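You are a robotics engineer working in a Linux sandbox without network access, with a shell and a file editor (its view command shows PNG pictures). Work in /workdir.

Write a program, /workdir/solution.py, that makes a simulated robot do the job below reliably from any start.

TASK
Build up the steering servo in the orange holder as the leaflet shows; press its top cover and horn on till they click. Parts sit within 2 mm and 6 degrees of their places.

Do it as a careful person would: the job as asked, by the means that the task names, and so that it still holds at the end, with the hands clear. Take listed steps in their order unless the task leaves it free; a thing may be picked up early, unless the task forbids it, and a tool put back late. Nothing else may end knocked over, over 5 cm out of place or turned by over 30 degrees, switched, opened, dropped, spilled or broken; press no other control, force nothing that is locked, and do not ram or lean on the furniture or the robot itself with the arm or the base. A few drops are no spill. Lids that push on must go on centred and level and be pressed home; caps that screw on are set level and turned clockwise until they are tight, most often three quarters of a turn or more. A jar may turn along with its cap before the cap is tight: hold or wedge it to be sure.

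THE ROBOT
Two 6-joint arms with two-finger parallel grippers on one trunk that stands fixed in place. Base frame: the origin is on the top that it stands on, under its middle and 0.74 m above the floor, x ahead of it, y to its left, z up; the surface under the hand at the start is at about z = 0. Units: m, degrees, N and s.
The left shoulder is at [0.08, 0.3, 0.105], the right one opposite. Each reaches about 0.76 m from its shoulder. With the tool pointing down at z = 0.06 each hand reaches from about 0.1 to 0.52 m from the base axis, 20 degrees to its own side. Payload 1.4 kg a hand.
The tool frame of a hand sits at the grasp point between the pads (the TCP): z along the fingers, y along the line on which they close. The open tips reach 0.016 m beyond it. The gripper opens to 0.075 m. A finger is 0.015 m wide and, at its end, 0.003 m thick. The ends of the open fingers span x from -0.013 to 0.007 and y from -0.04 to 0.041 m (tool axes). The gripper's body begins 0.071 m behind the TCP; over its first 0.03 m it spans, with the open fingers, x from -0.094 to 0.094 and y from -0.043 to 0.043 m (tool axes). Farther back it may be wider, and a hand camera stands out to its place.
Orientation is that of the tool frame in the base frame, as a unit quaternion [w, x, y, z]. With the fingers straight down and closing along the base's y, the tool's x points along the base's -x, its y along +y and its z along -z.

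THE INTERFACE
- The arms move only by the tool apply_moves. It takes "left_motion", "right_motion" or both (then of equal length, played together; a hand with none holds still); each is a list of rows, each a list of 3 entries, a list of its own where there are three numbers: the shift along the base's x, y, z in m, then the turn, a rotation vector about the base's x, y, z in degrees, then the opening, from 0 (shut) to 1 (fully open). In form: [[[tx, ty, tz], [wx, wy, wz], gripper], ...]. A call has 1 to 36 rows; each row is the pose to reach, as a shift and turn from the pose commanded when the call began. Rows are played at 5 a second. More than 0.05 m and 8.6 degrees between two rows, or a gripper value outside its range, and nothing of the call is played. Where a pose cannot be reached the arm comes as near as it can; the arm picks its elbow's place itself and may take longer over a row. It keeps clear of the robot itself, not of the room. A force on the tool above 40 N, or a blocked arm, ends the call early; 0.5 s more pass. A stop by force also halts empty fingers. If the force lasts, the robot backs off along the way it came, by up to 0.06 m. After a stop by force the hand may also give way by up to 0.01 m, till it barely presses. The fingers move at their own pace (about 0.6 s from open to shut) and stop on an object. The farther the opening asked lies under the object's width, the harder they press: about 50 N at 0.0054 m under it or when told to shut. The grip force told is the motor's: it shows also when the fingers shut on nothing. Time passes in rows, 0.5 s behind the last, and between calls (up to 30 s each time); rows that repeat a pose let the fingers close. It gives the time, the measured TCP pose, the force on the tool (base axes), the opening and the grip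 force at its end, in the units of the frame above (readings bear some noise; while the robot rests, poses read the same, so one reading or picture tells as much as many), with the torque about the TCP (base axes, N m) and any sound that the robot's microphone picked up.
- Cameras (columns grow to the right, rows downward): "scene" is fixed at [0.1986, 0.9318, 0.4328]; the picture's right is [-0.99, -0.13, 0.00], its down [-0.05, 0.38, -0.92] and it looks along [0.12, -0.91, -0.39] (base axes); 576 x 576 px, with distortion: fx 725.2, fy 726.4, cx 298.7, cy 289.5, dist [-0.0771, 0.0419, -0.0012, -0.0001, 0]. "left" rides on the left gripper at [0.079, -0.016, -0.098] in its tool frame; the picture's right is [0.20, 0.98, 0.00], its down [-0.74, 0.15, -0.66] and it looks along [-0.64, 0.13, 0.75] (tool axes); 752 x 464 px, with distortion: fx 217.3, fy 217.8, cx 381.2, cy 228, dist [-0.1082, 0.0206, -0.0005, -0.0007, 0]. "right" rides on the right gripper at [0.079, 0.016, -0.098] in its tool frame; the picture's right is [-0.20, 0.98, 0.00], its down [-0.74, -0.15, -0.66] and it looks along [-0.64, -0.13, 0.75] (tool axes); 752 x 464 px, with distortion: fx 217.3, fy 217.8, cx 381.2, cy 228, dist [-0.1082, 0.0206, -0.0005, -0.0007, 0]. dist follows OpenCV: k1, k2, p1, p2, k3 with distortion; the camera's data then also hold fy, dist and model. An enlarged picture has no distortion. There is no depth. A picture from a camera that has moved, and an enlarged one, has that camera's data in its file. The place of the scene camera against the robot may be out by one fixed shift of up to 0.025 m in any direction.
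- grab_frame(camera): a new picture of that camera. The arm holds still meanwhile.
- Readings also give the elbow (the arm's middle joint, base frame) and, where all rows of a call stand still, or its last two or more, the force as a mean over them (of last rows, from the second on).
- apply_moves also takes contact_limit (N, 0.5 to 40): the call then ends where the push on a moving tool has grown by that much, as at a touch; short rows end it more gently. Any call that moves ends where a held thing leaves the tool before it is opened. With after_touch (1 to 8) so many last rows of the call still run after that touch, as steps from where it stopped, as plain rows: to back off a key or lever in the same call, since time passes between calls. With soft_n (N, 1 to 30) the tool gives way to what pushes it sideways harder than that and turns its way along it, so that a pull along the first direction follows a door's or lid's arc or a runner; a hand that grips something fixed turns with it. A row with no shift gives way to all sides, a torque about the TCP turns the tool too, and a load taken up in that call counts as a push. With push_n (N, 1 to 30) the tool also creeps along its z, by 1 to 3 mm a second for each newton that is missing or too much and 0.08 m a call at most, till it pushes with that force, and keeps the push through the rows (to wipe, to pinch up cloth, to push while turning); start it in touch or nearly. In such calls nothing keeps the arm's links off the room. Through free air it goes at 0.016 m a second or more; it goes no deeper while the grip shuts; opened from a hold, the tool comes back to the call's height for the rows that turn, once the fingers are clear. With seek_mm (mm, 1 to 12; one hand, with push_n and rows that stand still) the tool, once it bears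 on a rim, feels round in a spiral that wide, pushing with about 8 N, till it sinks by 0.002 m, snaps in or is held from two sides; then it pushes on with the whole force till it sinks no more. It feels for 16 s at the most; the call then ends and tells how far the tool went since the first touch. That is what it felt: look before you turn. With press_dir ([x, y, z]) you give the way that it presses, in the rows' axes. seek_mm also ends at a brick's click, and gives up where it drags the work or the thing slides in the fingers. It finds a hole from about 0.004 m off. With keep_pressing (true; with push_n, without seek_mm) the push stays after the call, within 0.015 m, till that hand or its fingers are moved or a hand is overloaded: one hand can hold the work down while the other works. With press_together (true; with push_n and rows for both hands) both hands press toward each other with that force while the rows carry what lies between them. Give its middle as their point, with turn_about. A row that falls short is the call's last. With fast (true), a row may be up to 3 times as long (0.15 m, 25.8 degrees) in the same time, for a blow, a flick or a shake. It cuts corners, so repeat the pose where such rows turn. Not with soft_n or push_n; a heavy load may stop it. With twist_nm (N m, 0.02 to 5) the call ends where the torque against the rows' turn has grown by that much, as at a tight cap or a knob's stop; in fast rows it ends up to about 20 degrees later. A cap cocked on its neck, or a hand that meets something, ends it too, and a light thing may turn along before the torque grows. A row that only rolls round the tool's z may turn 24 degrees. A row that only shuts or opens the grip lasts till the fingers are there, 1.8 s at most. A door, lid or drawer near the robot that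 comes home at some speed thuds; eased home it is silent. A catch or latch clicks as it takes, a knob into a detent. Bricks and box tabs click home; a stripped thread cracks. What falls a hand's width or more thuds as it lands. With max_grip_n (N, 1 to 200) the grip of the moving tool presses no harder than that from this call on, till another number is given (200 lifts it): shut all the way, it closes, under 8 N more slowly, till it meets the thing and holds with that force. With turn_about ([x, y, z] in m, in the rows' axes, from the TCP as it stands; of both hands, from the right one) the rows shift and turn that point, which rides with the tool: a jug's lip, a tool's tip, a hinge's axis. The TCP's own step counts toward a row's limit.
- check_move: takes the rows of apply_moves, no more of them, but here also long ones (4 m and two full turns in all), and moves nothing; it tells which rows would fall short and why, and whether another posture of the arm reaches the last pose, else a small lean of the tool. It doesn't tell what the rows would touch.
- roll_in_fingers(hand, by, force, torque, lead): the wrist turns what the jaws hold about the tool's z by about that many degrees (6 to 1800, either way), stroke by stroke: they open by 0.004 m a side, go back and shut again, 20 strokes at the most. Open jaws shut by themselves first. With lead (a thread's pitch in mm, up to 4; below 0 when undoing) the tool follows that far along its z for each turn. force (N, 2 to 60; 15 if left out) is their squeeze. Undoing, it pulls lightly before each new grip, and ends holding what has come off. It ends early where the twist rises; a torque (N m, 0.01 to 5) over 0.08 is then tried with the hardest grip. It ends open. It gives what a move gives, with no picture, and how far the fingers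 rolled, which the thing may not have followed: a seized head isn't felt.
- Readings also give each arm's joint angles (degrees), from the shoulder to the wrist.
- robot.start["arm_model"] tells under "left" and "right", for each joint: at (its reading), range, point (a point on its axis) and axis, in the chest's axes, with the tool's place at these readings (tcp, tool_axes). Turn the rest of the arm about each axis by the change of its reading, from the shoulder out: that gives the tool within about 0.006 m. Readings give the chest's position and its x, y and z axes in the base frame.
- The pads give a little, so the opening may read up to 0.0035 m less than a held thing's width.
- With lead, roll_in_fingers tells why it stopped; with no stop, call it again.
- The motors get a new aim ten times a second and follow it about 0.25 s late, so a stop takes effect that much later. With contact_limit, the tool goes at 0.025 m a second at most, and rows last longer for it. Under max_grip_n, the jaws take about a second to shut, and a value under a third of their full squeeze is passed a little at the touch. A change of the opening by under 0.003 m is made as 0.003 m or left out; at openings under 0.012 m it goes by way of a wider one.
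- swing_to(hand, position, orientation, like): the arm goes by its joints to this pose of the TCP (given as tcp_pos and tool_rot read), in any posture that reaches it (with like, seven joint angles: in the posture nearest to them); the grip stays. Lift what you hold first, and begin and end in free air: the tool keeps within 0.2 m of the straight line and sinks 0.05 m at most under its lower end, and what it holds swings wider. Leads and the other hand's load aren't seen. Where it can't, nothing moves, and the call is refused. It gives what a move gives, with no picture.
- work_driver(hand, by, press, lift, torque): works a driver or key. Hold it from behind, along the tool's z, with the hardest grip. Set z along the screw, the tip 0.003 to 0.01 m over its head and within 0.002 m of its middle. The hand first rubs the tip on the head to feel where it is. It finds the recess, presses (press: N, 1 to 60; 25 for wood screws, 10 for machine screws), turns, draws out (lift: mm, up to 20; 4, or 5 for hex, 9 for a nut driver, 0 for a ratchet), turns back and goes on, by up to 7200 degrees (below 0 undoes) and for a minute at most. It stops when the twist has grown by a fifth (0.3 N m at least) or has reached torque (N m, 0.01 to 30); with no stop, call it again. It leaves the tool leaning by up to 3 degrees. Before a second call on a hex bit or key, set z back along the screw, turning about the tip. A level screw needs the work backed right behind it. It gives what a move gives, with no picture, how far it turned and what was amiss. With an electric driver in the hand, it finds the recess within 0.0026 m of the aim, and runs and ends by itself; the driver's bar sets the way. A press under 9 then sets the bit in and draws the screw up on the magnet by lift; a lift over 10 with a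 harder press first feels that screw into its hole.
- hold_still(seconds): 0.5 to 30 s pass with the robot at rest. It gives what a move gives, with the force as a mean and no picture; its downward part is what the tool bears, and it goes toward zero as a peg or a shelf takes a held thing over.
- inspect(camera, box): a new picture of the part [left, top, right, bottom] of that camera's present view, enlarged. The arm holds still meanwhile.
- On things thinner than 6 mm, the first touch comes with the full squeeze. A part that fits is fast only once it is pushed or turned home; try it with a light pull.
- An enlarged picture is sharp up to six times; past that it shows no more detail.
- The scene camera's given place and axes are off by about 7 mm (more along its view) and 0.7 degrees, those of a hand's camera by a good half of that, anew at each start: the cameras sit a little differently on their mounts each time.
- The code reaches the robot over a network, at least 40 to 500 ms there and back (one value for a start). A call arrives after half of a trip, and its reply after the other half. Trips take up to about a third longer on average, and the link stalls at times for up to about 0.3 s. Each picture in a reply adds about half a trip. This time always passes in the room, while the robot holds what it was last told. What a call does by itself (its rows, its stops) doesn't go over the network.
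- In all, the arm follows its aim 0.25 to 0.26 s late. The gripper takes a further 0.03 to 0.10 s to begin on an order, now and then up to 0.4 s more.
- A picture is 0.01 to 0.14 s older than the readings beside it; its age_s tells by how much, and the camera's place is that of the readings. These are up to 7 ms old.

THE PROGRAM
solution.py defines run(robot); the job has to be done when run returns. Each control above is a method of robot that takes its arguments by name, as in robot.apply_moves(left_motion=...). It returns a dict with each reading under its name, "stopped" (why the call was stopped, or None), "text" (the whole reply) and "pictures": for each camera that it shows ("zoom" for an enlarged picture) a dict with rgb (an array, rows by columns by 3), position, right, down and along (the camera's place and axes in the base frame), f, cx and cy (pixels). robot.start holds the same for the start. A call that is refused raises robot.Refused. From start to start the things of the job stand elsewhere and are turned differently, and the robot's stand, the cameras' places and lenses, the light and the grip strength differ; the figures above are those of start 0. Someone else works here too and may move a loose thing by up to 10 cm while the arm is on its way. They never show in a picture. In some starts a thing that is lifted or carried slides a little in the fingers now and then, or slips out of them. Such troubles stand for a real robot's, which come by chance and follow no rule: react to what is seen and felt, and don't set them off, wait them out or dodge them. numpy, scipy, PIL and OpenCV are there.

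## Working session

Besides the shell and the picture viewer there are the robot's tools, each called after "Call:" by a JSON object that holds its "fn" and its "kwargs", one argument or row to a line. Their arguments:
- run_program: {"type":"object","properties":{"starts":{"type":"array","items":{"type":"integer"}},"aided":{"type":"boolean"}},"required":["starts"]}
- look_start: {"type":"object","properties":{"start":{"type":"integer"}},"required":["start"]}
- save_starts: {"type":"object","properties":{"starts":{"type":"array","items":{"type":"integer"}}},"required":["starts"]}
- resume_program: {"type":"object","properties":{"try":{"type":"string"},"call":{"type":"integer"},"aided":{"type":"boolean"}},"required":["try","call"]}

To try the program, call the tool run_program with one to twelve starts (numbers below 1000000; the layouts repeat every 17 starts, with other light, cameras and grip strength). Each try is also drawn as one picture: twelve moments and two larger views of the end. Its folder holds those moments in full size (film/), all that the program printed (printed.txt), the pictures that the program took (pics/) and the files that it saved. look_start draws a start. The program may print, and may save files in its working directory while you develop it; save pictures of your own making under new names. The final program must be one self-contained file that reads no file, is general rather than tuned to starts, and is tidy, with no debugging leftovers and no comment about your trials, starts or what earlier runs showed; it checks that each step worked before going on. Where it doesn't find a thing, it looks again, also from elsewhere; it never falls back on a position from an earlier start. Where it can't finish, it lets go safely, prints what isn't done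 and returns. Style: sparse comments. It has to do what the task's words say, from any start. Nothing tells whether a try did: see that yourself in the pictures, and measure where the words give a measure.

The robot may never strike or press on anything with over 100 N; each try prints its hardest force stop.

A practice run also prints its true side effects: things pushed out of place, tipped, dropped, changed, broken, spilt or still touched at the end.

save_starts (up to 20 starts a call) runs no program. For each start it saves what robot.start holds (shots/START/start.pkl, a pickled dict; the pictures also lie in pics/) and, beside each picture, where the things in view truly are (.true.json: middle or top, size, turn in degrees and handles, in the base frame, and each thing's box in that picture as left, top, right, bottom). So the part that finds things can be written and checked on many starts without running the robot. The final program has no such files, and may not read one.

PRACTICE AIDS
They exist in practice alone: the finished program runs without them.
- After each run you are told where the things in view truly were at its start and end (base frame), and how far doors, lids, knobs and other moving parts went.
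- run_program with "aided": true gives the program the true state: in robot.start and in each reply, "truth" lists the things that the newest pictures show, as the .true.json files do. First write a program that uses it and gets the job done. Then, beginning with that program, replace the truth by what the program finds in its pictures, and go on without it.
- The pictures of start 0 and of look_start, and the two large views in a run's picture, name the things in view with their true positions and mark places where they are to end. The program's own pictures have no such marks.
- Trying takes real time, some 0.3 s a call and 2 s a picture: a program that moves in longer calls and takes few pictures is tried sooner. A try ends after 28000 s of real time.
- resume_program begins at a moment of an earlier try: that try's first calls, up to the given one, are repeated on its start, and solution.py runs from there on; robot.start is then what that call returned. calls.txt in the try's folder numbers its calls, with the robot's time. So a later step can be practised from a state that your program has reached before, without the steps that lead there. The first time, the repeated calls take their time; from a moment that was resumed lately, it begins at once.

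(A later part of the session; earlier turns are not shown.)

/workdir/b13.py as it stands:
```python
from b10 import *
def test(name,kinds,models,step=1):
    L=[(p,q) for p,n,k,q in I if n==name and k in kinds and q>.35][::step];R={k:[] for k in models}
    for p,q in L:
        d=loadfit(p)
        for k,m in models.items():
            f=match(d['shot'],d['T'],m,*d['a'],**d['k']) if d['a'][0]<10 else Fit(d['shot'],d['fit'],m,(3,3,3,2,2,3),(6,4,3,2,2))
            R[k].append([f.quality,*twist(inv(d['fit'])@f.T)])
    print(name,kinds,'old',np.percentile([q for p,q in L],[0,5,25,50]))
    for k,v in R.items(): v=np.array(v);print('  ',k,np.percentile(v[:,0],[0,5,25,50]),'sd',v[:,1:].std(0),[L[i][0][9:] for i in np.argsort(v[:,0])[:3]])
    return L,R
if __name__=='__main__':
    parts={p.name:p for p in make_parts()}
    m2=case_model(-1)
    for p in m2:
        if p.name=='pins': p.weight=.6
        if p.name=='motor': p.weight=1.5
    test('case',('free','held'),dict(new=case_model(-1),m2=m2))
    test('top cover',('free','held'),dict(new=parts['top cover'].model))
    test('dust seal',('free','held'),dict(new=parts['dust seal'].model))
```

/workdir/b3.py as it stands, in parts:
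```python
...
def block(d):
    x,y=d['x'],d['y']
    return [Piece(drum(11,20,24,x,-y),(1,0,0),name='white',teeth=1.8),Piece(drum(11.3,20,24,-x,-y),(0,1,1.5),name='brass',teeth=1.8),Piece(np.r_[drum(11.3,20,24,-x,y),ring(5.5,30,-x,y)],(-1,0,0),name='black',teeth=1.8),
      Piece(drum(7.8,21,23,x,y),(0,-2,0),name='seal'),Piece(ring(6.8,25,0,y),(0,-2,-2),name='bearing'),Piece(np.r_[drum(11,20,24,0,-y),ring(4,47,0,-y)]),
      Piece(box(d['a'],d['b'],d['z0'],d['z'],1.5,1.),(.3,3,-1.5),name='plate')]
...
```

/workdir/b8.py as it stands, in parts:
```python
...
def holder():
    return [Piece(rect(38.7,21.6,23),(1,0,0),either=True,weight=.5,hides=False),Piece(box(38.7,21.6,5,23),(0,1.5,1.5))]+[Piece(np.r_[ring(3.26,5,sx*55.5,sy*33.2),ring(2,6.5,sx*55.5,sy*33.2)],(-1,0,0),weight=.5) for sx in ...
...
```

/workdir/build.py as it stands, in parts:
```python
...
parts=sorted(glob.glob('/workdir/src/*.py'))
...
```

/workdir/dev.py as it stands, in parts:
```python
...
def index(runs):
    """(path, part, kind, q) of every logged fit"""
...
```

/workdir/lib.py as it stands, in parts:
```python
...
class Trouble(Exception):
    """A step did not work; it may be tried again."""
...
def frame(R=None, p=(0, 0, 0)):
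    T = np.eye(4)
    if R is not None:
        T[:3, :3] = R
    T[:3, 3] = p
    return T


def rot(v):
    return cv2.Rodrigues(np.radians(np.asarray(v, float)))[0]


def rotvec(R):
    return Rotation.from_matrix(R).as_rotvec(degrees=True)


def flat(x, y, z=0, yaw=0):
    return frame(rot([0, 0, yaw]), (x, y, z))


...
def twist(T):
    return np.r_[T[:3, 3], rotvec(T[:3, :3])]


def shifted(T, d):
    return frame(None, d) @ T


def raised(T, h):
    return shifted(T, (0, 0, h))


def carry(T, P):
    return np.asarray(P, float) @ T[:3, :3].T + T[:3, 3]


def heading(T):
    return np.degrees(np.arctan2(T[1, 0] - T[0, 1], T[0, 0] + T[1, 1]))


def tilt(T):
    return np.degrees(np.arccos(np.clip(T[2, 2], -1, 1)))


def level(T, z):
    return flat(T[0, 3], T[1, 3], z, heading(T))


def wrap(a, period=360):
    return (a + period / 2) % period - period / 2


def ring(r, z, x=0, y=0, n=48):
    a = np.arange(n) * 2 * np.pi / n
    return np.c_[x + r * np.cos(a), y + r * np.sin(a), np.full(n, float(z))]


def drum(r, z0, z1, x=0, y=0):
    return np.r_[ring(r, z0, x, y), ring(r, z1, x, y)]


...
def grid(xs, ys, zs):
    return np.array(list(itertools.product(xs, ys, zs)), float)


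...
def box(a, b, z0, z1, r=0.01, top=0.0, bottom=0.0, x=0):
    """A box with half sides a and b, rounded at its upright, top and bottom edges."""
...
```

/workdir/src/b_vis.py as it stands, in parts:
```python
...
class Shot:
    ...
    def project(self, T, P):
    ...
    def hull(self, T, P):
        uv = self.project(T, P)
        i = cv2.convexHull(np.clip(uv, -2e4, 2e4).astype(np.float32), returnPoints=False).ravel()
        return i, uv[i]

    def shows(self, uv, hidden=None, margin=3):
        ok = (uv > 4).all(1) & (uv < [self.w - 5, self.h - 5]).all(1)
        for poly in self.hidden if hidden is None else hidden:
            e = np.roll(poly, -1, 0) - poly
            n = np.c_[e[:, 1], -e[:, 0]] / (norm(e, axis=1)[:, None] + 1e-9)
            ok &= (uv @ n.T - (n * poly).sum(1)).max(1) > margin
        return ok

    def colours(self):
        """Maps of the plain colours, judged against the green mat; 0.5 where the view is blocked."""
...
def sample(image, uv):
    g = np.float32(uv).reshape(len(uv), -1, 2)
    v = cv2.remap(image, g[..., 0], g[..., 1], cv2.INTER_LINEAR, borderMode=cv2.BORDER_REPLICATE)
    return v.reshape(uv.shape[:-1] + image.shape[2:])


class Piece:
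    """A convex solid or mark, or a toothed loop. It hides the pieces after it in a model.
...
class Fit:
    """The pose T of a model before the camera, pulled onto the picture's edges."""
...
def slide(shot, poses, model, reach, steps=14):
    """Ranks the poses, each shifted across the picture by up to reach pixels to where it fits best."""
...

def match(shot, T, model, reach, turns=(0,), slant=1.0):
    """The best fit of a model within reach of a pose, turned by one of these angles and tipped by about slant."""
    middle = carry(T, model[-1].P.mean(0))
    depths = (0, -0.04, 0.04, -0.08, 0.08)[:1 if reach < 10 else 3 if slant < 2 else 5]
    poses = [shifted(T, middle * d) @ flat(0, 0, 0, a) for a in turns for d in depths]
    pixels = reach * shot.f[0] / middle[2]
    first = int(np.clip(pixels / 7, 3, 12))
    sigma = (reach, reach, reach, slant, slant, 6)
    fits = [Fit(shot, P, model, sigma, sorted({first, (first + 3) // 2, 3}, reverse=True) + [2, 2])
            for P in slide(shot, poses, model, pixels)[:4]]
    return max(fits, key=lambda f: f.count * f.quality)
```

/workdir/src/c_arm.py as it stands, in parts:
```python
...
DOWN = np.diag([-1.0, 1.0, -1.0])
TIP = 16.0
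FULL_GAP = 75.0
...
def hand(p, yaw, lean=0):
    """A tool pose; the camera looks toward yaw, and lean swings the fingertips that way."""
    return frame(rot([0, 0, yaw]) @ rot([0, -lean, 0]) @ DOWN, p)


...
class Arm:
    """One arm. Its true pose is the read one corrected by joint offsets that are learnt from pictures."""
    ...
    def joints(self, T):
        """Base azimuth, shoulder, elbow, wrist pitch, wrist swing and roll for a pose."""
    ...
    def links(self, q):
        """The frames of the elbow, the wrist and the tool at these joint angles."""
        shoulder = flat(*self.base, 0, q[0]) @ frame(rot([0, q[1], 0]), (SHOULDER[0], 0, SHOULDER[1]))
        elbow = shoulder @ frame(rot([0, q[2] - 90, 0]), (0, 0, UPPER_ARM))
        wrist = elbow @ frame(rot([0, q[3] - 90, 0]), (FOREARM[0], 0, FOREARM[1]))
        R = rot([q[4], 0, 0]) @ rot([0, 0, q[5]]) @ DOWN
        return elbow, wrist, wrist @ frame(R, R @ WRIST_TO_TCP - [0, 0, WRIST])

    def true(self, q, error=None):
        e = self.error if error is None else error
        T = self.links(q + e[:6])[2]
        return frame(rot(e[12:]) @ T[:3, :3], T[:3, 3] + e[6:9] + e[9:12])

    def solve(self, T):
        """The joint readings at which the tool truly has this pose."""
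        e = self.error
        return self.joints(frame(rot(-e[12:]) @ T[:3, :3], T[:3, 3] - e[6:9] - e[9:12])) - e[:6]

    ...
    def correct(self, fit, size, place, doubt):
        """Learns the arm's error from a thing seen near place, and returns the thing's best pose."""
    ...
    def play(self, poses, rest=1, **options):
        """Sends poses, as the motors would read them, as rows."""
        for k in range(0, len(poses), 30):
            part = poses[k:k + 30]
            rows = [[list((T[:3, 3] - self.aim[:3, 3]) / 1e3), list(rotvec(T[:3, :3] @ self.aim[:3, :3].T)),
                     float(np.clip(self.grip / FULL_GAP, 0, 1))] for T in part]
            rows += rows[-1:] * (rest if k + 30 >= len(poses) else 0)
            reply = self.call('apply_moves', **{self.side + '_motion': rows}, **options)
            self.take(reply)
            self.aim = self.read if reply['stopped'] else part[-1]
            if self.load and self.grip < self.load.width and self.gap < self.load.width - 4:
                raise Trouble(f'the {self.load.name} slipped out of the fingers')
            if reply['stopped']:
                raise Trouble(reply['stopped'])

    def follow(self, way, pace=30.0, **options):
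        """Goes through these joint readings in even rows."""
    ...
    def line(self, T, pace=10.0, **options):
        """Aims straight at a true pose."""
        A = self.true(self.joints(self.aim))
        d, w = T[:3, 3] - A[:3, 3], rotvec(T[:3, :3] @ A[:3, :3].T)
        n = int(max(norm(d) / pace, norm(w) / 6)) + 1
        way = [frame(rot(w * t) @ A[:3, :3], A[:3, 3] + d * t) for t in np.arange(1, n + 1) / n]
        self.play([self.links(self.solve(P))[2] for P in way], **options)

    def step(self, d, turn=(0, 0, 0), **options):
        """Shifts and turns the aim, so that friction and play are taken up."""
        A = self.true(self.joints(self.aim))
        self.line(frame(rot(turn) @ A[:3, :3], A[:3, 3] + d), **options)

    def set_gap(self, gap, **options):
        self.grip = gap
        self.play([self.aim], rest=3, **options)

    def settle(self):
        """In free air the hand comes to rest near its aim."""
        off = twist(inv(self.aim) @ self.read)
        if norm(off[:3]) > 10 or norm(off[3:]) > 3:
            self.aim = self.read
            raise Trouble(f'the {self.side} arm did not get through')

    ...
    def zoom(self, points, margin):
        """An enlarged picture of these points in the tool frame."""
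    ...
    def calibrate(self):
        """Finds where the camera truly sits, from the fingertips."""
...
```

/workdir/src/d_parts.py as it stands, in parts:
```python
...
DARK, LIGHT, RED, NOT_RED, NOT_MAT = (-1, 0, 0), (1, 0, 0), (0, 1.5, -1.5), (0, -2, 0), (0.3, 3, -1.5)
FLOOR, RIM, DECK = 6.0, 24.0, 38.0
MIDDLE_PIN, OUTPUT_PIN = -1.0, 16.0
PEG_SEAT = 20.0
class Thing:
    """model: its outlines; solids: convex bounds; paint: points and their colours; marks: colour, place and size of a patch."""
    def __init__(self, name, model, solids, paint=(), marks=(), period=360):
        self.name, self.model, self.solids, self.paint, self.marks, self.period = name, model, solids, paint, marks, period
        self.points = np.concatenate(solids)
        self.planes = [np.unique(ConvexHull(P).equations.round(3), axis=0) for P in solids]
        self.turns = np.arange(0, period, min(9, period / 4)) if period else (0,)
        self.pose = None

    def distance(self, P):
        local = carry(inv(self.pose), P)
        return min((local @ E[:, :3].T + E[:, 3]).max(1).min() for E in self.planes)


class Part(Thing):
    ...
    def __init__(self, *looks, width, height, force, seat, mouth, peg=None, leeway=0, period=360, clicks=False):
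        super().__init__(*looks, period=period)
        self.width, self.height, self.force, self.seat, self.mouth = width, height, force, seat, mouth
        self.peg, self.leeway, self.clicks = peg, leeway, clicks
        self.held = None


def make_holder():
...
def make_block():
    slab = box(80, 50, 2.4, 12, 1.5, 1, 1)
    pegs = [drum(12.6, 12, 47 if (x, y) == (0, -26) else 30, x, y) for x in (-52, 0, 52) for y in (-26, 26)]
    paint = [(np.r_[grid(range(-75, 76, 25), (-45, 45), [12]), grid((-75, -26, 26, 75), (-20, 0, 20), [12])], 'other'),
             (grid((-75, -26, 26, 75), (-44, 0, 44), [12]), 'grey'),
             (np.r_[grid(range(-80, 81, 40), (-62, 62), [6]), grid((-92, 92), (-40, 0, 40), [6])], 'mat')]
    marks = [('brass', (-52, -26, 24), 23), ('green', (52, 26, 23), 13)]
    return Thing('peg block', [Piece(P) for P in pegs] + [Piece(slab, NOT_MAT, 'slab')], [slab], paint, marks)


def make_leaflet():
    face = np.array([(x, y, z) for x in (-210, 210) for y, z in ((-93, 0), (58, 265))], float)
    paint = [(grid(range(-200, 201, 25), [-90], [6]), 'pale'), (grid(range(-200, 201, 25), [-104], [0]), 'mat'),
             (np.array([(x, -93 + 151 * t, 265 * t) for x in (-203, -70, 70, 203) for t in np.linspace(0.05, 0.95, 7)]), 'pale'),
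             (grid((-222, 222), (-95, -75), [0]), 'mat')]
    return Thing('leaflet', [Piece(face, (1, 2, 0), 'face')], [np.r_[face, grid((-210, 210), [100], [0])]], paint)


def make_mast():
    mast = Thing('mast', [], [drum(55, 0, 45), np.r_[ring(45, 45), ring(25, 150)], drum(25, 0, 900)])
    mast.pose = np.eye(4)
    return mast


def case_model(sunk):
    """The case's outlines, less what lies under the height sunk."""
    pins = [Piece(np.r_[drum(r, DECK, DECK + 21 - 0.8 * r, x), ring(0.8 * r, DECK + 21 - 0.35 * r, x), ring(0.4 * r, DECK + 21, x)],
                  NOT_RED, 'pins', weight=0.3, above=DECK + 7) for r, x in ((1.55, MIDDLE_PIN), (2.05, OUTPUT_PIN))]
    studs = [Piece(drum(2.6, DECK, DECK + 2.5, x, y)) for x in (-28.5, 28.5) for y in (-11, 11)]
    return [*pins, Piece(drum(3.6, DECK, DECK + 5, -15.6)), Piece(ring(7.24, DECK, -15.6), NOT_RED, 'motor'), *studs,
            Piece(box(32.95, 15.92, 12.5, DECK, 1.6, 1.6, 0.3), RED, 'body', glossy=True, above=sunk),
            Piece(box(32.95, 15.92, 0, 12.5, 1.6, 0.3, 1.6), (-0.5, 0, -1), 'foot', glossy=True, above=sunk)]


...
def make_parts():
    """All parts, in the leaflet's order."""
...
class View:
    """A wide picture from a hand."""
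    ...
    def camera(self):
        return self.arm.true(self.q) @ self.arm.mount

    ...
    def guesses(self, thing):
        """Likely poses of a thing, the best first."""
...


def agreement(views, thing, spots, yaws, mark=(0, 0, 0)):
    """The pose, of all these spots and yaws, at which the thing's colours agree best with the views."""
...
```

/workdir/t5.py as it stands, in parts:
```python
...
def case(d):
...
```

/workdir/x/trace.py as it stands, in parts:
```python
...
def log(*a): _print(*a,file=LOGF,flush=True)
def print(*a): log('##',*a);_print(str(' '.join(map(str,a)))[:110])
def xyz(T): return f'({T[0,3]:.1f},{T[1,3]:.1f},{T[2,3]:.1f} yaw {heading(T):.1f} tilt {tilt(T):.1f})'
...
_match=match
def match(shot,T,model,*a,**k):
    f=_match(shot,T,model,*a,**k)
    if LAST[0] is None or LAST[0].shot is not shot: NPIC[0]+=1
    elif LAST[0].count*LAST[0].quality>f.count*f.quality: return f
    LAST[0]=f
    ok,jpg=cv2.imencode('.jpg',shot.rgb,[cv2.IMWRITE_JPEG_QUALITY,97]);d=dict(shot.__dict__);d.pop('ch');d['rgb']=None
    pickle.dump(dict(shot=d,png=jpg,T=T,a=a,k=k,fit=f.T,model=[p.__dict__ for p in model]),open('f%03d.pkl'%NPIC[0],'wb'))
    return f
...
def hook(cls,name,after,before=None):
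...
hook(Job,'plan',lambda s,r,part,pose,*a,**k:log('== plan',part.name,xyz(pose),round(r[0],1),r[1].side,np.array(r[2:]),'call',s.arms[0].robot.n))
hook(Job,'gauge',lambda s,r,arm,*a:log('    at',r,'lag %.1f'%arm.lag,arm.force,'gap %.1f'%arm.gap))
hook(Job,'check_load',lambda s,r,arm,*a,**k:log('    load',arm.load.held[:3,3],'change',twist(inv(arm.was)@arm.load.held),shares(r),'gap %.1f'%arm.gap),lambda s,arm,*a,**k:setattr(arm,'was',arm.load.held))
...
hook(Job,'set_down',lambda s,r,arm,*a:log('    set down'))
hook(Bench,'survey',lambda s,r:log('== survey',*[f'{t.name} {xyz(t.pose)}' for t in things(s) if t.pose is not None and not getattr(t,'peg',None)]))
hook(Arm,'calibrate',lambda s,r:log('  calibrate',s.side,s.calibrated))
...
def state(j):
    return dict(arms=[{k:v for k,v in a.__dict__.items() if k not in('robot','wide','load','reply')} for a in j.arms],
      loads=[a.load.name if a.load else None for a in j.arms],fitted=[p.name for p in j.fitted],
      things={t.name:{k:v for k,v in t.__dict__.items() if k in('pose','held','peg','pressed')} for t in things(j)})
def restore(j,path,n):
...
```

View /workdir/pics/a.png

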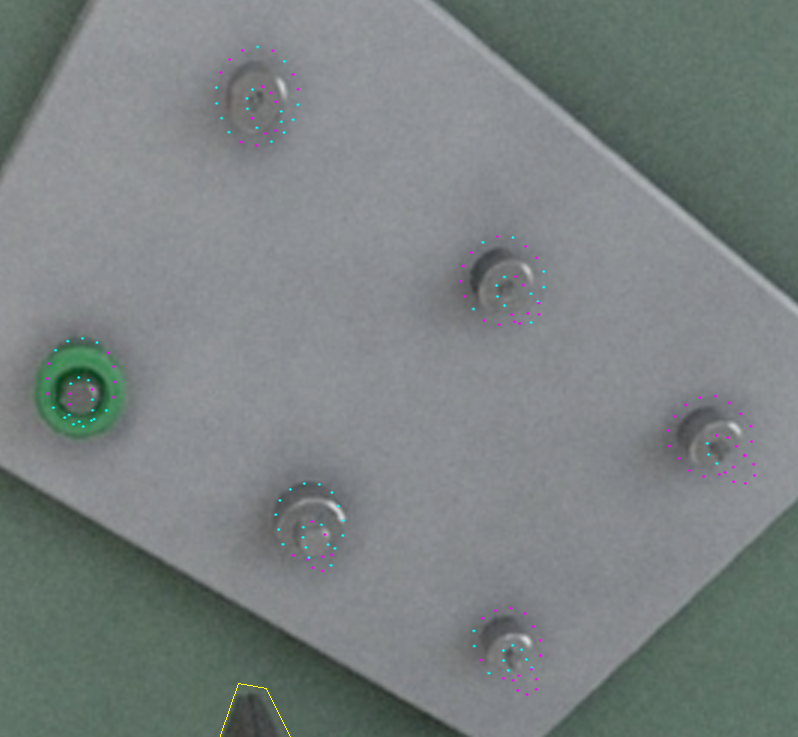

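```bash
cd /workdir; cp -r src src_v2; python3 - <<'E'
def edit(p,*pairs):
    s=open(p).read()
    for a,b in zip(pairs[::2],pairs[1::2]):
        assert s.count(a)==1,(p,a,s.count(a))
        s=s.replace(a,b)
    open(p,'w').write(s)
s=open('src/b_vis.py').read()
s=s[:s.index('def match(')]+'''def match(shot, poses, model, reach, turns=(0,), slant=1.0):
    """The best fit of a model within reach of one of the poses, turned by one of these angles and tipped by about slant."""
    if reach >= 10 and model[-1].loop:
        toothless = Piece(model[-1].P * [0.97, 0.97, 1], model[-1].cue, either=True)
        poses, reach = [match(shot, poses, model[:-1] + [toothless], reach, (0,), slant).T], 3
    middle = carry(poses[0], model[-1].P.mean(0))
    depths = (0, -0.04, 0.04, -0.08, 0.08)[:1 if reach < 10 else 3 if slant < 2 else 5]
    tries = [shifted(T, middle * d) @ flat(0, 0, 0, a) for T in poses for a in turns for d in depths]
    pixels = reach * shot.f[0] / middle[2]
    first = int(np.clip(pixels / 7, 3, 12))
    sigma = (reach, reach, reach, slant, slant, 6)
    fits = [Fit(shot, T, model, sigma, sorted({first, (first + 3) // 2, 3}, reverse=True) + [2, 2])
            for T in slide(shot, tries, model, pixels)[:4 if len(poses) == 1 else 8]]
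    return max(fits, key=lambda f: f.count * f.quality)


'''
open('src/b_vis.py','w').write(s)
edit('src/c_arm.py',
'''            self.aim = self.read if reply['stopped'] else part[-1]
''','''            hitch = reply['stopped'] or 'out of reach' in reply['text'] and f'the {self.side} arm cannot get there'
            self.aim = self.read if hitch else part[-1]
''',
'''            if reply['stopped']:
                raise Trouble(reply['stopped'])
''','''            if hitch:
                raise Trouble(hitch)
''',
'''    def step(self, d, turn=(0, 0, 0), **options):
        """Shifts and turns the aim, so that friction and play are taken up."""
        A = self.true(self.joints(self.aim))
        self.line(frame(rot(turn) @ A[:3, :3], A[:3, 3] + d), **options)
''','''    def moved(self, d, turn):
        """The aim, shifted and turned. Small turns only add play."""
        A = self.true(self.joints(self.aim))
        return frame(rot(np.multiply(turn, norm(turn) > 0.7)) @ A[:3, :3], A[:3, 3] + d)

    def step(self, d, turn=(0, 0, 0), **options):
        self.line(self.moved(d, turn), **options)

    def swoop(self, d, turn):
        """A step that ends from above, each joint from the same side every time, so that friction repeats itself."""
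        T = self.moved(d, turn)
        q = self.solve(T)
        up = self.solve(raised(T, 8)) - q
        back = up + 0.6 * np.where(up < -0.01, -1, 1)
        lift = [self.links(self.solve(self.moved((0, 0, max(d[2], 0) + 4), (0, 0, 0))))[2]]
        self.play(lift + [self.links(q + back * t)[2] for t in (1, 1, 0.75, 0.5, 0.25, 0)])

    def toward(self, T):
        """The shift and the turn that are missing to a pose."""
        now = self.pose
        return T[:3, 3] - now[:3, 3], rotvec(T[:3, :3] @ now[:3, :3].T)
''')
edit('src/d_parts.py',
'''    def distance(self, P):
        local = carry(inv(self.pose), P)
        return min((local @ E[:, :3].T + E[:, 3]).max(1).min() for E in self.planes)
''','''    def distance(self, P, floor=-10):
        """The least distance from these points to what stands out over the height floor."""
        local = carry(inv(self.pose), P)
        tall = [E for E, S in zip(self.planes, self.solids) if S[:, 2].max() + self.pose[2, 3] > floor + 3]
        return min([(local @ E[:, :3].T + E[:, 3]).max(1).min() for E in tall] + [1e3])
''',
'''        self.pose = None

''','''        self.pose, self.last = None, None

    def lose(self, where):
        self.pose, self.last = None, where[:3, 3] * [1, 1, 0]

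''',
'''        self.peg, self.leeway, self.clicks = peg, leeway, clicks
        self.held = None
''','''        self.peg, self.leeway, self.clicks = peg, leeway, clicks
        self.pegged, self.held, self.tried = peg is not None, None, []
''',
'''    pegs = [drum(12.6, 12, 47 if (x, y) == (0, -26) else 30, x, y) for x in (-52, 0, 52) for y in (-26, 26)]
''','''    pegs = grid((-52, 0, 52), (-26, 26), [12])
    model = [Piece(drum(12.6, z, 47 if (x, y) == (0, -26) else 30, x, y)) for x, y, z in pegs] + [Piece(slab, NOT_MAT, 'slab')]
''',
"[Piece(P) for P in pegs] + [Piece(slab, NOT_MAT, 'slab')], [slab], paint, marks)","model, [slab] + [drum(6, z, 22.5, x, y)[::6] for x, y, z in pegs], paint, marks)",
'''def case_model(''','''def make_pedestal(base):
    pedestal = Thing('pedestal', [], [box(60, 120, 0, 32), drum(56, 0, 172)])
    pedestal.pose = flat(*base)
    return pedestal


def case_model(''')
E
cat > src/e_bench.py <<'E'
# ---------------------------------------------------------------- finding things and getting about

CRUISE = 135.0
LEANS = (0, 8, 16, 24, 32, 40)
FIXED, NEAR, LOOSE = (0.02, 0.02, 0.02, 0.01, 0.01, 0.01), (3, 3, 0.2, 0.1, 0.1, 5), (60, 60, 0.4, 0.2, 0.2, 30)


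def hand_points(gap):
    """Points on the outside of a hand, in the tool frame."""
    z = np.r_[np.arange(TIP, 0, -4), np.arange(0, -41, -8)]
    far, thick = -3.3 - 1.25 * (TIP - z), np.interp(-z, (-TIP, 0, 40), (3, 6, 30))
    finger = np.concatenate([np.c_[7 + (far - 7) * t, gap / 2 + thick * u, z] for t in (0, 0.5, 1) for u in (0, 1 - t / 2)])
    return np.r_[finger, finger * [1, -1, 1], grid((-80, -35, 10), (-66, -22, 22, 66), (-45, -70)),
                 grid((-94, -47, 0, 47, 94), (-43, 0, 43), (-71, -101)), grid((60, 105), (-35, 0, 35), (-100, -135)),
                 ring(45, -130, -44, n=8), ring(45, -200, -44, n=8)]


def azimuth(arm, p):
    """The direction from an arm's base to a point."""
    return np.degrees(np.arctan2(p[1] - arm.base[1], p[0] - arm.base[0]))


class Bench:
    """What is known of the bench, and how the arms look at it and move over it."""

    def __init__(self, robot):
        self.arms = [Arm(robot, side) for side in ('left', 'right')]
        self.holder, self.block, self.leaflet, self.mast = make_holder(), make_block(), make_leaflet(), make_mast()
        self.pedestals = [make_pedestal(arm.base) for arm in self.arms]
        self.parts = make_parts()
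        self.case, self.fitted = self.parts[0], []

    @property
    def things(self):
        return [t for t in [self.holder, self.block, self.leaflet, self.mast] + self.pedestals + self.parts if t.pose is not None]

    def seat(self, part):
        if part is self.case:
            return raised(self.holder.pose, FLOOR)
        return self.case.pose @ flat(part.seat[0], 0, part.seat[1])

    def home(self, part):
        return self.block.pose @ flat(*part.peg, PEG_SEAT)

    def perch(self, arm, direction):
        return hand(carry(flat(*arm.base, 0, direction), (180, 0, 175)), direction, 10)

    def outward(self, arm):
        return 1 if arm.side == 'left' else -1

    def park(self, arm):
        T = self.perch(arm, 15 * self.outward(arm))
        if norm(T[:3, 3] - arm.pose[:3, 3]) > 20:
            self.travel(arm, T)

    def take_turn(self, arm):
        """Gets the other arm out of the way."""
        for other in self.arms:
            if other is not arm:
                self.park(other)

    def clearance(self, arm, q, gap, spare=(), floor=-10):
        """The least distance from the arm at these joint readings to anything but the spared things."""
        elbow, wrist, _ = arm.links(q)
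        P = hand_points(gap)
        if arm.load and arm.load not in spare:
            P = np.r_[P, carry(arm.load.held, arm.load.points[::4])]
        P, forearm = carry(arm.true(q), P), np.linspace(elbow[:3, 3], wrist[:3, 3], 6)
        gaps = []
        for thing in self.things:
            if thing in (self.leaflet, self.mast):
                gaps += [thing.distance(P) - 6, thing.distance(forearm) - 45]
            elif thing not in spare and thing is not arm.load:
                gaps.append(thing.distance(P, floor))
        return min(gaps)

    def comfort(self, arm, T, gap, spare=(), floor=-10):
        """The least margin, of the joints and to other things, at a pose and on the way up from it."""
        poses = [raised(T, h) for h in np.linspace(0, max(CRUISE - T[2, 3], 0), 3)]
        slack = 2 * min(arm.slack(P) for P in poses) - 6
        return slack if slack < 0 else min(slack, 12, *(self.clearance(arm, arm.solve(P), gap, spare, floor) for P in poses))

    def travel(self, arm, T):
        """Goes up, over and down to a pose, by a way that is free."""
        self.rise(arm)
        start, end = arm.joints(arm.aim), arm.solve(T)
        tucked = [np.r_[q[0], arm.solve(self.perch(arm, q[0]))[1:4], 0, q[5]] for q in (start, end)]
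        ways = [[end], [np.r_[end[0], start[1:]], end], [np.r_[start[0], end[1:]], end], [*tucked, end]]

        def room(way):
            qs = np.concatenate([np.linspace(a, b, 9)[1:] for a, b in zip([start] + way, way)])
            return min(min(self.clearance(arm, q, arm.gap), arm.true(q)[2, 3] - 95, 20) for q in qs)

        arm.follow(max(ways, key=room))
        arm.settle()

    def rise(self, arm):
        if arm.pose[2, 3] < CRUISE - 10:
            arm.step((0, 0, CRUISE - arm.pose[2, 3] + arm.lag), pace=20)

    def prepare(self, arm):
        self.take_turn(arm)
        if not arm.calibrated and not any(arm.calibrated for _ in self.views([arm])):
            raise Trouble(f'the {arm.side} camera cannot make out the fingertips')

    def views(self, arms=None):
        """Wide pictures over the whole bench, from one arm after the other."""
        for arm in arms or self.arms:
            self.take_turn(arm)
            arm.grip = FULL_GAP
            for direction in (-10, -35, -60, -85, 25):
                self.travel(arm, self.perch(arm, direction * self.outward(arm)))
                if not arm.calibrated:
                    arm.calibrate()
                yield View(arm)

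    def lookouts(self, p, rolls):
        """Brings an open hand over a point, turned in one way after the other."""
        for roll in rolls:
            for arm, lean in itertools.product(sorted(self.arms, key=lambda a: norm(a.base - p[:2])), LEANS):
                T = hand((p[0], p[1], CRUISE), azimuth(arm, p) + roll, lean)
                if self.comfort(arm, T, FULL_GAP) > 2:
                    self.prepare(arm)
                    arm.grip = FULL_GAP
                    self.travel(arm, T)
                    yield arm
                    break

    def measure(self, arm, thing, guess, reach, turns, hiding=()):
        """Fits a thing's outlines in an enlarged picture, less what these solids hide; None if they do not fit."""
        shot = arm.zoom(carry(inv(arm.pose) @ guess, thing.points), reach + 3)
        shot.hidden += [shot.hull(inv(arm.camera), P)[1] for P in hiding]
        slant = 0.3 + 3 * np.sqrt(np.trace(arm.cov[:6, :6]) / np.sum(Arm.SPREAD[:6] ** 2))
        fit = match(shot, [inv(arm.camera) @ guess], thing.model, reach, turns, slant)
        lean = tilt(inv(guess) @ arm.camera @ fit.T)
        return fit if fit.quality > 0.55 and fit.count >= 25 and lean < 2 + 2 * slant else None

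    def sight(self, arm, thing, guess=None, reach=4.0, turns=(0,), doubt=LOOSE):
        """Looks closely for a thing near a pose; a good fit places the thing and corrects the arm."""
        guess = thing.pose if guess is None else guess
        hiding = [carry(part.pose, P) for part in self.fitted for P in part.solids] if thing is self.holder else ()
        fit = self.measure(arm, thing, guess, reach, turns, hiding)
        if fit:
            place = thing.pose if doubt is FIXED else level(arm.camera @ fit.T, guess[2, 3])
            thing.pose = level(arm.correct(fit, np.ptp(thing.points, axis=0).max(), place, doubt), guess[2, 3])
            for part in self.parts:
                if part.pegged and thing is self.block:
                    part.pose = self.home(part)
        return fit

    def spot(self, view, thing, doubt=LOOSE):
        """Looks closely at what could be the thing in a wide picture."""
        for guess in view.guesses(thing)[:3]:
            ray = np.linspace(view.camera[:3, 3], guess[:3, 3], 60)
            if self.leaflet.pose is not None and self.leaflet.distance(ray) < 0 or self.taken(thing, guess):
                continue
            if doubt is FIXED:
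                guess = flat(*guess[:3, 3], heading(thing.pose))
            turns = thing.turns if thing in self.parts else np.arange(-8, 9, 4)
            if self.sight(view.arm, thing, guess, 20, turns, doubt):
                return True
        return False

    def taken(self, part, pose):
        """Whether a part seen here would rather be another one."""
        return part in self.parts and any(other is not part and other.pose is not None and abs(other.width - part.width) < 2
                                          and norm(other.pose[:2, 3] - pose[:2, 3]) < 8 for other in self.parts)

    def locate(self, arm, thing, doubt=LOOSE):
        """Finds a thing from where the arm is: near its known place, else anywhere in view."""
        return self.sight(arm, thing, None, 25, (-4, 0, 4), doubt) or self.spot(View(arm), thing, doubt)

    def comb(self, arm, part):
        """Looks for a part on its seat, on its peg and, piece by piece, all round where it was lost."""
        for thing, doubt in ((self.holder, FIXED), (self.block, LOOSE)):
            if thing.pose is not None and norm(thing.pose[:2, 3] - part.last[:2]) < 150:
                self.locate(arm, thing, doubt)
        homes = [self.seat(part)] + ([self.home(part)] if part.peg else [])
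        for home, angle in itertools.product(homes, (0, 180) if part.period == 360 else (0,)):
            near = norm(home[:2, 3] - part.last[:2]) < 40
            if near and self.sight(arm, part, home @ flat(0, 0, 0, angle), 5, (0,) if part.period == 360 else part.turns, NEAR):
                part.pegged = home is not homes[0]
                return True
        if self.spot(View(arm), part):
            return True
        for p in sorted(grid(range(-70, 71, 35), range(-70, 71, 35), [8]), key=norm):
            fit = self.measure(arm, part, flat(*(part.last + p)), 20, part.turns)
            if fit and fit.quality > 0.7 and not self.taken(part, arm.camera @ fit.T):
                seen = arm.camera @ fit.T
                part.pose = level(seen, self.support(seen))
                return True
        return False

    def support(self, T):
        """The height of what lies under a pose."""
        for thing, half, top in ((self.block, (80, 50), 12.0), (self.holder, (62, 40), FLOOR)):
            if thing.pose is not None and (np.abs(carry(inv(thing.pose), T[:3, 3])[:2]) < half).all():
                return top
        return 0.0

    def search(self, things):
        for thing in things:
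            for arm in self.lookouts(thing.last, (0, 75, -75)) if thing.pose is None and thing.last is not None else ():
                if self.comb(arm, thing) if thing in self.parts else self.spot(View(arm), thing):
                    break
        missing = [thing for thing in things if thing.pose is None]
        for view in self.views() if missing else ():
            missing = [thing for thing in missing if not self.spot(view, thing)]
            if not missing:
                break
        if missing:
            raise Trouble('cannot find the ' + ', the '.join(thing.name for thing in missing))

    def survey(self):
        for arm in self.arms:
            arm.grip = FULL_GAP
            arm.follow([arm.solve(self.perch(arm, arm.joints(arm.read)[0]))])
        seen = []
        for view in self.views():
            seen.append(view)
            for thing in (self.holder, self.block):
                if thing.pose is None:
                    self.spot(view, thing)
            if len(seen) >= 5 and self.holder.pose is not None:
                break
        _, T = agreement(seen, self.leaflet, grid(range(250, 851, 15), range(-510, 511, 15), [0]), np.arange(-180, 1, 5))
        _, self.leaflet.pose = agreement(seen, self.leaflet, T[:3, 3] + grid(range(-30, 31, 3), range(-30, 31, 3), [0]),
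                                         heading(T) + np.arange(-8, 9))
        self.search([self.holder, self.block] + [part for part in self.parts if not part.peg])
        self.read_holder()

    def read_holder(self):
        """Turns the holder's x toward OUTPUT: its lettering is then on the side of -y."""
        for arm in self.lookouts(self.holder.pose[:3, 3], (60, -60, 90, -90, 0)):
            fit = self.locate(arm, self.holder) and self.sight(arm, self.holder)
            if fit:
                ink = [self.ink(fit, side) for side in (-1, 1)]
                if max(ink) > 0.06 and min(ink) < max(ink) / 3:
                    self.holder.pose = self.holder.pose @ flat(0, 0, 0, 0 if ink[0] > ink[1] else 180)
                    return
        raise Trouble('cannot read the holder')

    def ink(self, fit, side):
        uv = fit.shot.project(fit.T, grid(np.arange(-35, 35, 0.25), side * np.arange(27, 35, 0.25), [FLOOR]))
        strip = sample(fit.shot.ch, uv.reshape(280, -1, 2))[..., 0]
        marks = cv2.morphologyEx(strip, cv2.MORPH_BLACKHAT, np.ones((9, 9))) > 0.15
        return np.mean(marks.ravel() & fit.shot.shows(uv))


E
cat > src/f_job.py <<'E'
# ---------------------------------------------------------------- the job

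PAD = np.array([2.0, 0.0, 13.0])
PROBES = ((0, 0), (0, 0), (-1, 0), (1, 0), (-2, 0), (2, 0), (0, 0.8), (0, -0.8), (-3, 0), (3, 0))
TRIES = 8


class Job(Bench):

    def grasp(self, part, pose, yaw, lean):
        """The tool pose that holds a part standing at this pose, with the fingertips off what lies under it."""
        T = hand(carry(pose, (0, 0, part.height)), yaw, lean) @ frame(None, -PAD)
        floor = pose[2, 3] - (6 if part.pegged else 0)
        return raised(T, max(floor - carry(T, hand_points(0))[:, 2].min(), 0))

    def best_seating(self, arm, part, held):
        """The margin and the pose of the best way to turn a held part on its seat."""
        seat, facing = self.seat(part), heading(inv(held) @ frame(DOWN))
        if part.period >= 45:
            turns = np.arange(0, 360, part.period)
        else:
            turns = [a - facing for a in range(0, 360, 15) if abs(wrap(a, 180)) <= part.leeway]
        options = []
        for a in turns:
            pose = seat @ flat(0, 0, 0, a)
            margin = self.comfort(arm, pose @ inv(held), part.width + 7, [part, self.holder] + self.fitted)
            options.append((margin - 0.02 * abs(wrap(a + facing, 180)) - 0.5 * (abs(wrap(a + facing)) > 90), pose))
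        return max(options, key=lambda o: o[0])

    def plan(self, part, pose):
        """The rating, arm, yaw and lean of the best grasp; below zero the part cannot go straight to its seat."""
        options, spare = [], [part] + (self.fitted if pose[2, 3] > DECK - 3 else [])
        for arm, lean in itertools.product(self.arms, LEANS):
            ahead = azimuth(arm, pose[:3, 3])
            for yaws in [[heading(pose)], [heading(pose) + 180]] if part.period == 360 else [ahead + np.arange(-105, 106, 15)]:
                take, yaw = max((self.comfort(arm, self.grasp(part, pose, a, lean), part.width + 14, spare, pose[2, 3])
                                 - 0.005 * abs(wrap(a - ahead)), a) for a in yaws)
                put = self.best_seating(arm, part, inv(self.grasp(part, pose, yaw, lean)) @ pose)[0] if take > 0 else -1
                rating = take - 200 if take <= 0 else take - 100 if put <= 1 else 20 + min(take, put) + 0.1 * (take + put)
                failures = sum(a is arm and abs(wrap(y - yaw)) < 20 and abs(b - lean) < 10 for a, y, b in part.tried)
                options.append((rating - 0.2 * lean - (arm is not self.arms[0]) - 6 * failures, arm, yaw, lean))
        return max(options, key=lambda o: o[0])

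    def approach(self, part):
        """Brings an open hand over a part."""
        base = self.block if part.pegged else part
        self.search([base])
        base = self.block if part.pegged else part
        rating, arm, yaw, lean = self.plan(part, part.pose)
        if rating < -190:
            raise Trouble(f'the {part.name} is out of reach')
        self.prepare(arm)
        arm.grip = part.width + 14
        goal, before = self.grasp(part, part.pose, yaw, lean), part.pose
        self.travel(arm, raised(goal, CRUISE - goal[2, 3]))
        if not self.locate(arm, base):
            base.lose(base.pose)
            raise Trouble(f'the {base.name} is not where it was')
        turn = wrap(heading(part.pose) - heading(before)) if part.period == 360 else 0
        if norm(part.pose[:2, 3] - before[:2, 3]) > 8 or abs(turn) > 5:
            return self.approach(part)
        return arm, yaw + turn, lean

    def take(self, part):
        arm, yaw, lean = self.approach(part)
        part.tried.append((arm, yaw, lean))
        arm.line(raised(self.grasp(part, part.pose, yaw, lean), 22), pace=20)
        for attempt in range(9):
            turns = part.turns if part.period < 45 and not attempt else (0,)
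            if not self.sight(arm, part, turns=turns, doubt=NEAR) and not self.sight(arm, part, None, 9, part.turns, NEAR):
                part.lose(part.pose)
                part.pegged = False
                raise Trouble(f'the {part.name} is not where it was')
            if part.period == 360:
                yaw += wrap(heading(part.pose) - yaw, 180)
            goal = self.grasp(part, part.pose, yaw, lean)
            miss = twist(inv(goal) @ arm.pose)
            if (np.abs(miss[:3] - [0, 0, 0.3]) < np.array([1.5, 0.8, 1.0]) + 0.1 * attempt).all():
                break
            d, turn = arm.toward(goal)
            arm.step(d + [0, 0, 0 if attempt else arm.lag], turn)
        else:
            raise Trouble(f'cannot get the fingers round the {part.name}')
        arm.set_gap(0, max_grip_n=part.force)
        if abs(arm.gap + 1 - part.width) > 1.6:
            arm.set_gap(part.width + 14)
            raise Trouble(f'the fingers missed the {part.name}')
        stood = inv(arm.pose) @ part.pose
        part.held, part.pegged, part.tried, arm.load = shifted(stood, (0, -stood[1, 3], 0)), False, [], part
        arm.step((0, 0, 14), pace=4)
        self.rise(arm)
        return arm

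    def check_load(self, arm):
        """Sees how the part sits in the fingers."""
        part, arm.load = arm.load, None
        shot = arm.zoom(carry(part.held, part.points), 6)
        arm.load = part
        fit = match(shot, [inv(arm.mount) @ part.held], part.model, 3, slant=3)
        if fit.quality < 0.7:
            grip = frame(None, PAD)
            tipped = [inv(arm.mount) @ grip @ frame(rot(v)) @ inv(grip) @ part.held
                      for v in grid((0, -10, 10) if part.width < 30 else [0], range(-24, 25, 8), [0])]
            other = match(shot, tipped, part.model, 8, part.turns if part.period <= 45 else (0,), 4)
            fit = other if other.quality > fit.quality + 0.08 else fit
        if fit.quality < 0.5:
            raise Trouble(f'cannot make out the {part.name} in the fingers')
        part.held = arm.mount @ fit.T
        return fit

    def gauge(self, arm, seat):
        """How far the load is from its seat."""
        if not self.sight(arm, self.holder, doubt=FIXED) and not self.locate(arm, self.holder, FIXED):
            raise Trouble('cannot make out the holder')
        return (arm.pose @ arm.load.held)[:3, 3] - seat[:3, 3]

    def bring(self, arm, seat):
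        """Takes the load to just above its guide."""
        part = arm.load
        mouth, goal = part.mouth - part.seat[1], seat @ inv(part.held)
        self.travel(arm, raised(goal, max(CRUISE - goal[2, 3], mouth + 18)))
        if not self.locate(arm, self.holder, FIXED):
            raise Trouble('cannot make out the holder')
        if part.period < 45:
            seat = flat(*seat[:3, 3], heading(arm.pose @ part.held))
        arm.line(raised(seat, mouth + 12) @ inv(part.held), pace=15)
        return seat

    def line_up(self, arm, seat):
        """Centres the load 3 mm over its guide."""
        part = arm.load
        hover = raised(seat, part.mouth - part.seat[1] + 3)
        for attempt in range(9):
            miss = self.gauge(arm, hover)
            if attempt and norm(miss[:2]) < 0.4 + 0.07 * attempt and -1.5 < miss[2] < 3:
                return
            d, turn = arm.toward(hover @ inv(part.held))
            arm.swoop(d * (0.7 if norm(miss[:2]) < 1 and abs(miss[2]) < 3 else 1), turn)
        raise Trouble(f'cannot line up the {part.name}')

    def lower(self, arm, seat):
        """Lowers the load till it, or the fingertips, bear lightly; False if it is stopped short."""
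        part, free = arm.load, arm.lag
        arm.step((0, 0, -10), pace=2)
        for _ in range(20):
            miss, push = self.gauge(arm, seat), arm.lag - free
            if miss[2] < 1.2:
                return True
            if push > 4.5:
                self.check_load(arm)
                tips = max(-carry(inv(part.held), hand_points(0))[:, 2].min(), 0)
                return (arm.pose @ part.held)[2, 3] - seat[2, 3] < tips + 3.5
            sink = min(7, miss[2] + 4) - max(push, 0) + 1.5 * (push > 2.5)
            arm.step(np.r_[-miss[:2] * (1 if norm(miss[:2]) > 1 else 0.5), -sink], pace=2)
        return False

    def insert(self, arm, seat):
        """Threads the load on. The camera is least sure along its view, so a new try starts a little along that."""
        part, arm.clicked = arm.load, False
        for probe in PROBES:
            self.check_load(arm)
            target = shifted(seat, rot([0, 0, heading(arm.pose @ frame(DOWN))]) @ np.r_[probe, 0])
            self.line_up(arm, target)
            if self.lower(arm, target):
                return
            arm.step((0, 0, seat[2, 3] + part.mouth - part.seat[1] + 6 - (arm.pose @ part.held)[2, 3] + arm.lag), pace=5)
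        raise Trouble(f'the {part.name} does not go down')

    def press(self, arm):
        """Pushes the load down in small steps till it clicks."""
        while not arm.clicked:
            if arm.force[2] > 30 or arm.lag > 55:
                raise Trouble(f'the {arm.load.name} does not click')
            arm.step((0, 0, -3), pace=1.5)

    def release(self, arm):
        if arm.lag > 2:
            arm.step((0, 0, arm.lag - 1.5), pace=5)
        part, arm.load = arm.load, None
        arm.set_gap(part.width + 7)
        arm.step((0, 0, 25), pace=8)

    def check_seat(self, arm, part, seat):
        """Sees that a part that was let go sits on its seat."""
        if part is self.case:
            part.model = case_model(RIM - FLOOR + 1)
        top = part.seat[1] + part.points[:, 2].max()
        shaft = [carry(self.case.pose, drum(4.3, top, part.mouth, OUTPUT_PIN))] if DECK + 25 < top < part.mouth > DECK + 30 else []
        for attempt in range(3):
            if not self.sight(arm, self.holder, doubt=FIXED):
                self.locate(arm, self.holder, FIXED)
            fit = self.measure(arm, part, seat, 6, part.turns if part.period < 45 else (0,), shaft)
            if fit:
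                seen = arm.camera @ fit.T
                ray = seen[:3, 3] - arm.camera[:3, 3]
                miss, ray = seen[:3, 3] - seat[:3, 3], ray / norm(ray)
                miss -= ray * (miss[:2] @ ray[:2]) / (ray[:2] @ ray[:2] + 0.05)
                if norm(miss[:2]) < 2 and miss[2] < 2.5:
                    part.pose = level(seen, FLOOR) if part is self.case else seat
                    return miss
            arm.grip = FULL_GAP
            arm.step((0, 0, 12))
        if not arm.clicked or not part.clicks:
            part.lose(seat)
            raise Trouble(f'the {part.name} is not down on its seat')

    def free_spots(self, arm):
        """Upright poses on the bare mat at which the load can be set down, those between the arms first."""
        part = arm.load
        things = [thing for thing in self.things if thing is not part]
        spots = [p for p in grid(range(160, 461, 30), range(-300, 301, 30), [0]) if min(t.distance(p[None]) for t in things) > 60]
        for p in sorted(spots, key=lambda p: norm(p - [240, 0, 0])):
            options = [(self.comfort(arm, flat(*p, a) @ inv(part.held), part.width + 7, [part]), a) for a in range(0, 360, 30)]
            for margin, a in sorted(options, reverse=True)[:12 if part.period == 360 else 1]:
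                if margin > 4:
                    yield flat(*p, a)

    def set_down(self, arm, spots):
        """Puts the load down at the first of these spots that is seen to be bare."""
        part = arm.load
        for pose in itertools.islice(spots, 5):
            goal = pose @ inv(part.held)
            self.travel(arm, raised(goal, CRUISE - goal[2, 3]))
            view = View(arm)
            uv = view.shot.project(inv(view.camera) @ pose, np.r_[ring(20, 0), ring(45, 0)])
            if (sample(view.colours['other'], uv) > 0.9).mean() < 0.1:
                arm.line(raised(goal, 12), pace=15)
                free = arm.lag
                while arm.lag < free + 4 and arm.pose[2, 3] > goal[2, 3] - 25:
                    arm.step((0, 0, -3), pace=2)
                part.pose = pose
                self.release(arm)
                return
        raise Trouble(f'there is no room for the {part.name}')

    def mount(self, part):
        arm = next((arm for arm in self.arms if arm.load is part), None) or self.take(part)
        self.check_load(arm)
        margin, seat = self.best_seating(arm, part, part.held)
        if margin < -1:
            self.set_down(arm, (pose for pose in self.free_spots(arm) if self.plan(part, pose)[0] > 15))
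            return False
        seat = self.bring(arm, seat)
        self.insert(arm, seat)
        if part.clicks:
            self.press(arm)
        part.pose = seat
        self.release(arm)
        self.check_seat(arm, part, seat)
        return True

    def back_off(self):
        for arm in self.arms:
            part = arm.load
            if part and arm.gap < part.width - 4:
                part.lose(arm.pose @ part.held)
                arm.grip, arm.load = part.width + 7, None
            self.rise(arm)

    def insist(self, step, *arguments):
        for attempt in range(TRIES):
            try:
                if attempt:
                    self.back_off()
                if step(*arguments) is not False:
                    return True
            except Trouble as trouble:
                print(trouble)
        return False

    def build(self):
        if self.insist(self.survey):
            for part in self.parts:
                if not self.insist(self.mount, part):
                    break
                self.fitted.append(part)

    def unload(self):
        self.back_off()
        for arm in self.arms:
            if arm.load:
                self.set_down(arm, self.free_spots(arm))

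    def leave(self):
        self.insist(self.unload)
        for arm in self.arms:
            self.insist(self.park, arm)


def run(robot):
    job = Job(robot)
    job.build()
    job.leave()
    missing = [part.name for part in job.parts if part not in job.fitted]
    print('Not done: ' + ', '.join(missing) if missing else 'The servo is built.')
E
python3 - <<'E'
p='/workdir/x/trace.py';s=open(p).read()
s=s.replace("""def match(shot,T,model,*a,**k):
    f=_match(shot,T,model,*a,**k)
""","""DEPTH=[0]
def match(shot,T,model,*a,**k):
    DEPTH[0]+=1;f=_match(shot,T,model,*a,**k);DEPTH[0]-=1
    if DEPTH[0]: return f
""")
s=s.replace("hook(Job,'gauge',lambda s,r,arm,*a:log('    at',r,'lag %.1f'%arm.lag,arm.force,'gap %.1f'%arm.gap))","""hook(Job,'gauge',lambda s,r,arm,seat:log('    at',rot([0,0,-heading(arm.pose@frame(DOWN))])@r,'tilt %.1f'%tilt(arm.pose@arm.load.held),'lag %.1f'%arm.lag,'f %.1f'%arm.force[2]))
hook(Job,'lower',lambda s,r,arm,*a:log('    lowered',r),lambda s,arm,*a:log('    lower, call',arm.robot.n))
hook(Bench,'comb',lambda s,r,arm,part:log('    comb',r,xyz(part.pose) if r else ''),lambda s,arm,part:log('    combing',part.last,'call',arm.robot.n))""")
s=s.replace("if k in('pose','held','peg','pressed')","if k in('pose','held','pegged','last')").replace("not getattr(t,'peg',None)","not getattr(t,'pegged',None)")
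open(p,'w').write(s)
E
sed -i "s/f=match(d\['shot'\],d\['T'\],m/f=match(d['shot'],d['T'] if isinstance(d['T'],list) else [d['T']],m/" b13.py
python3 build.py x/trace.py; python3 -c "import lib"
```

```text
(no output)
```

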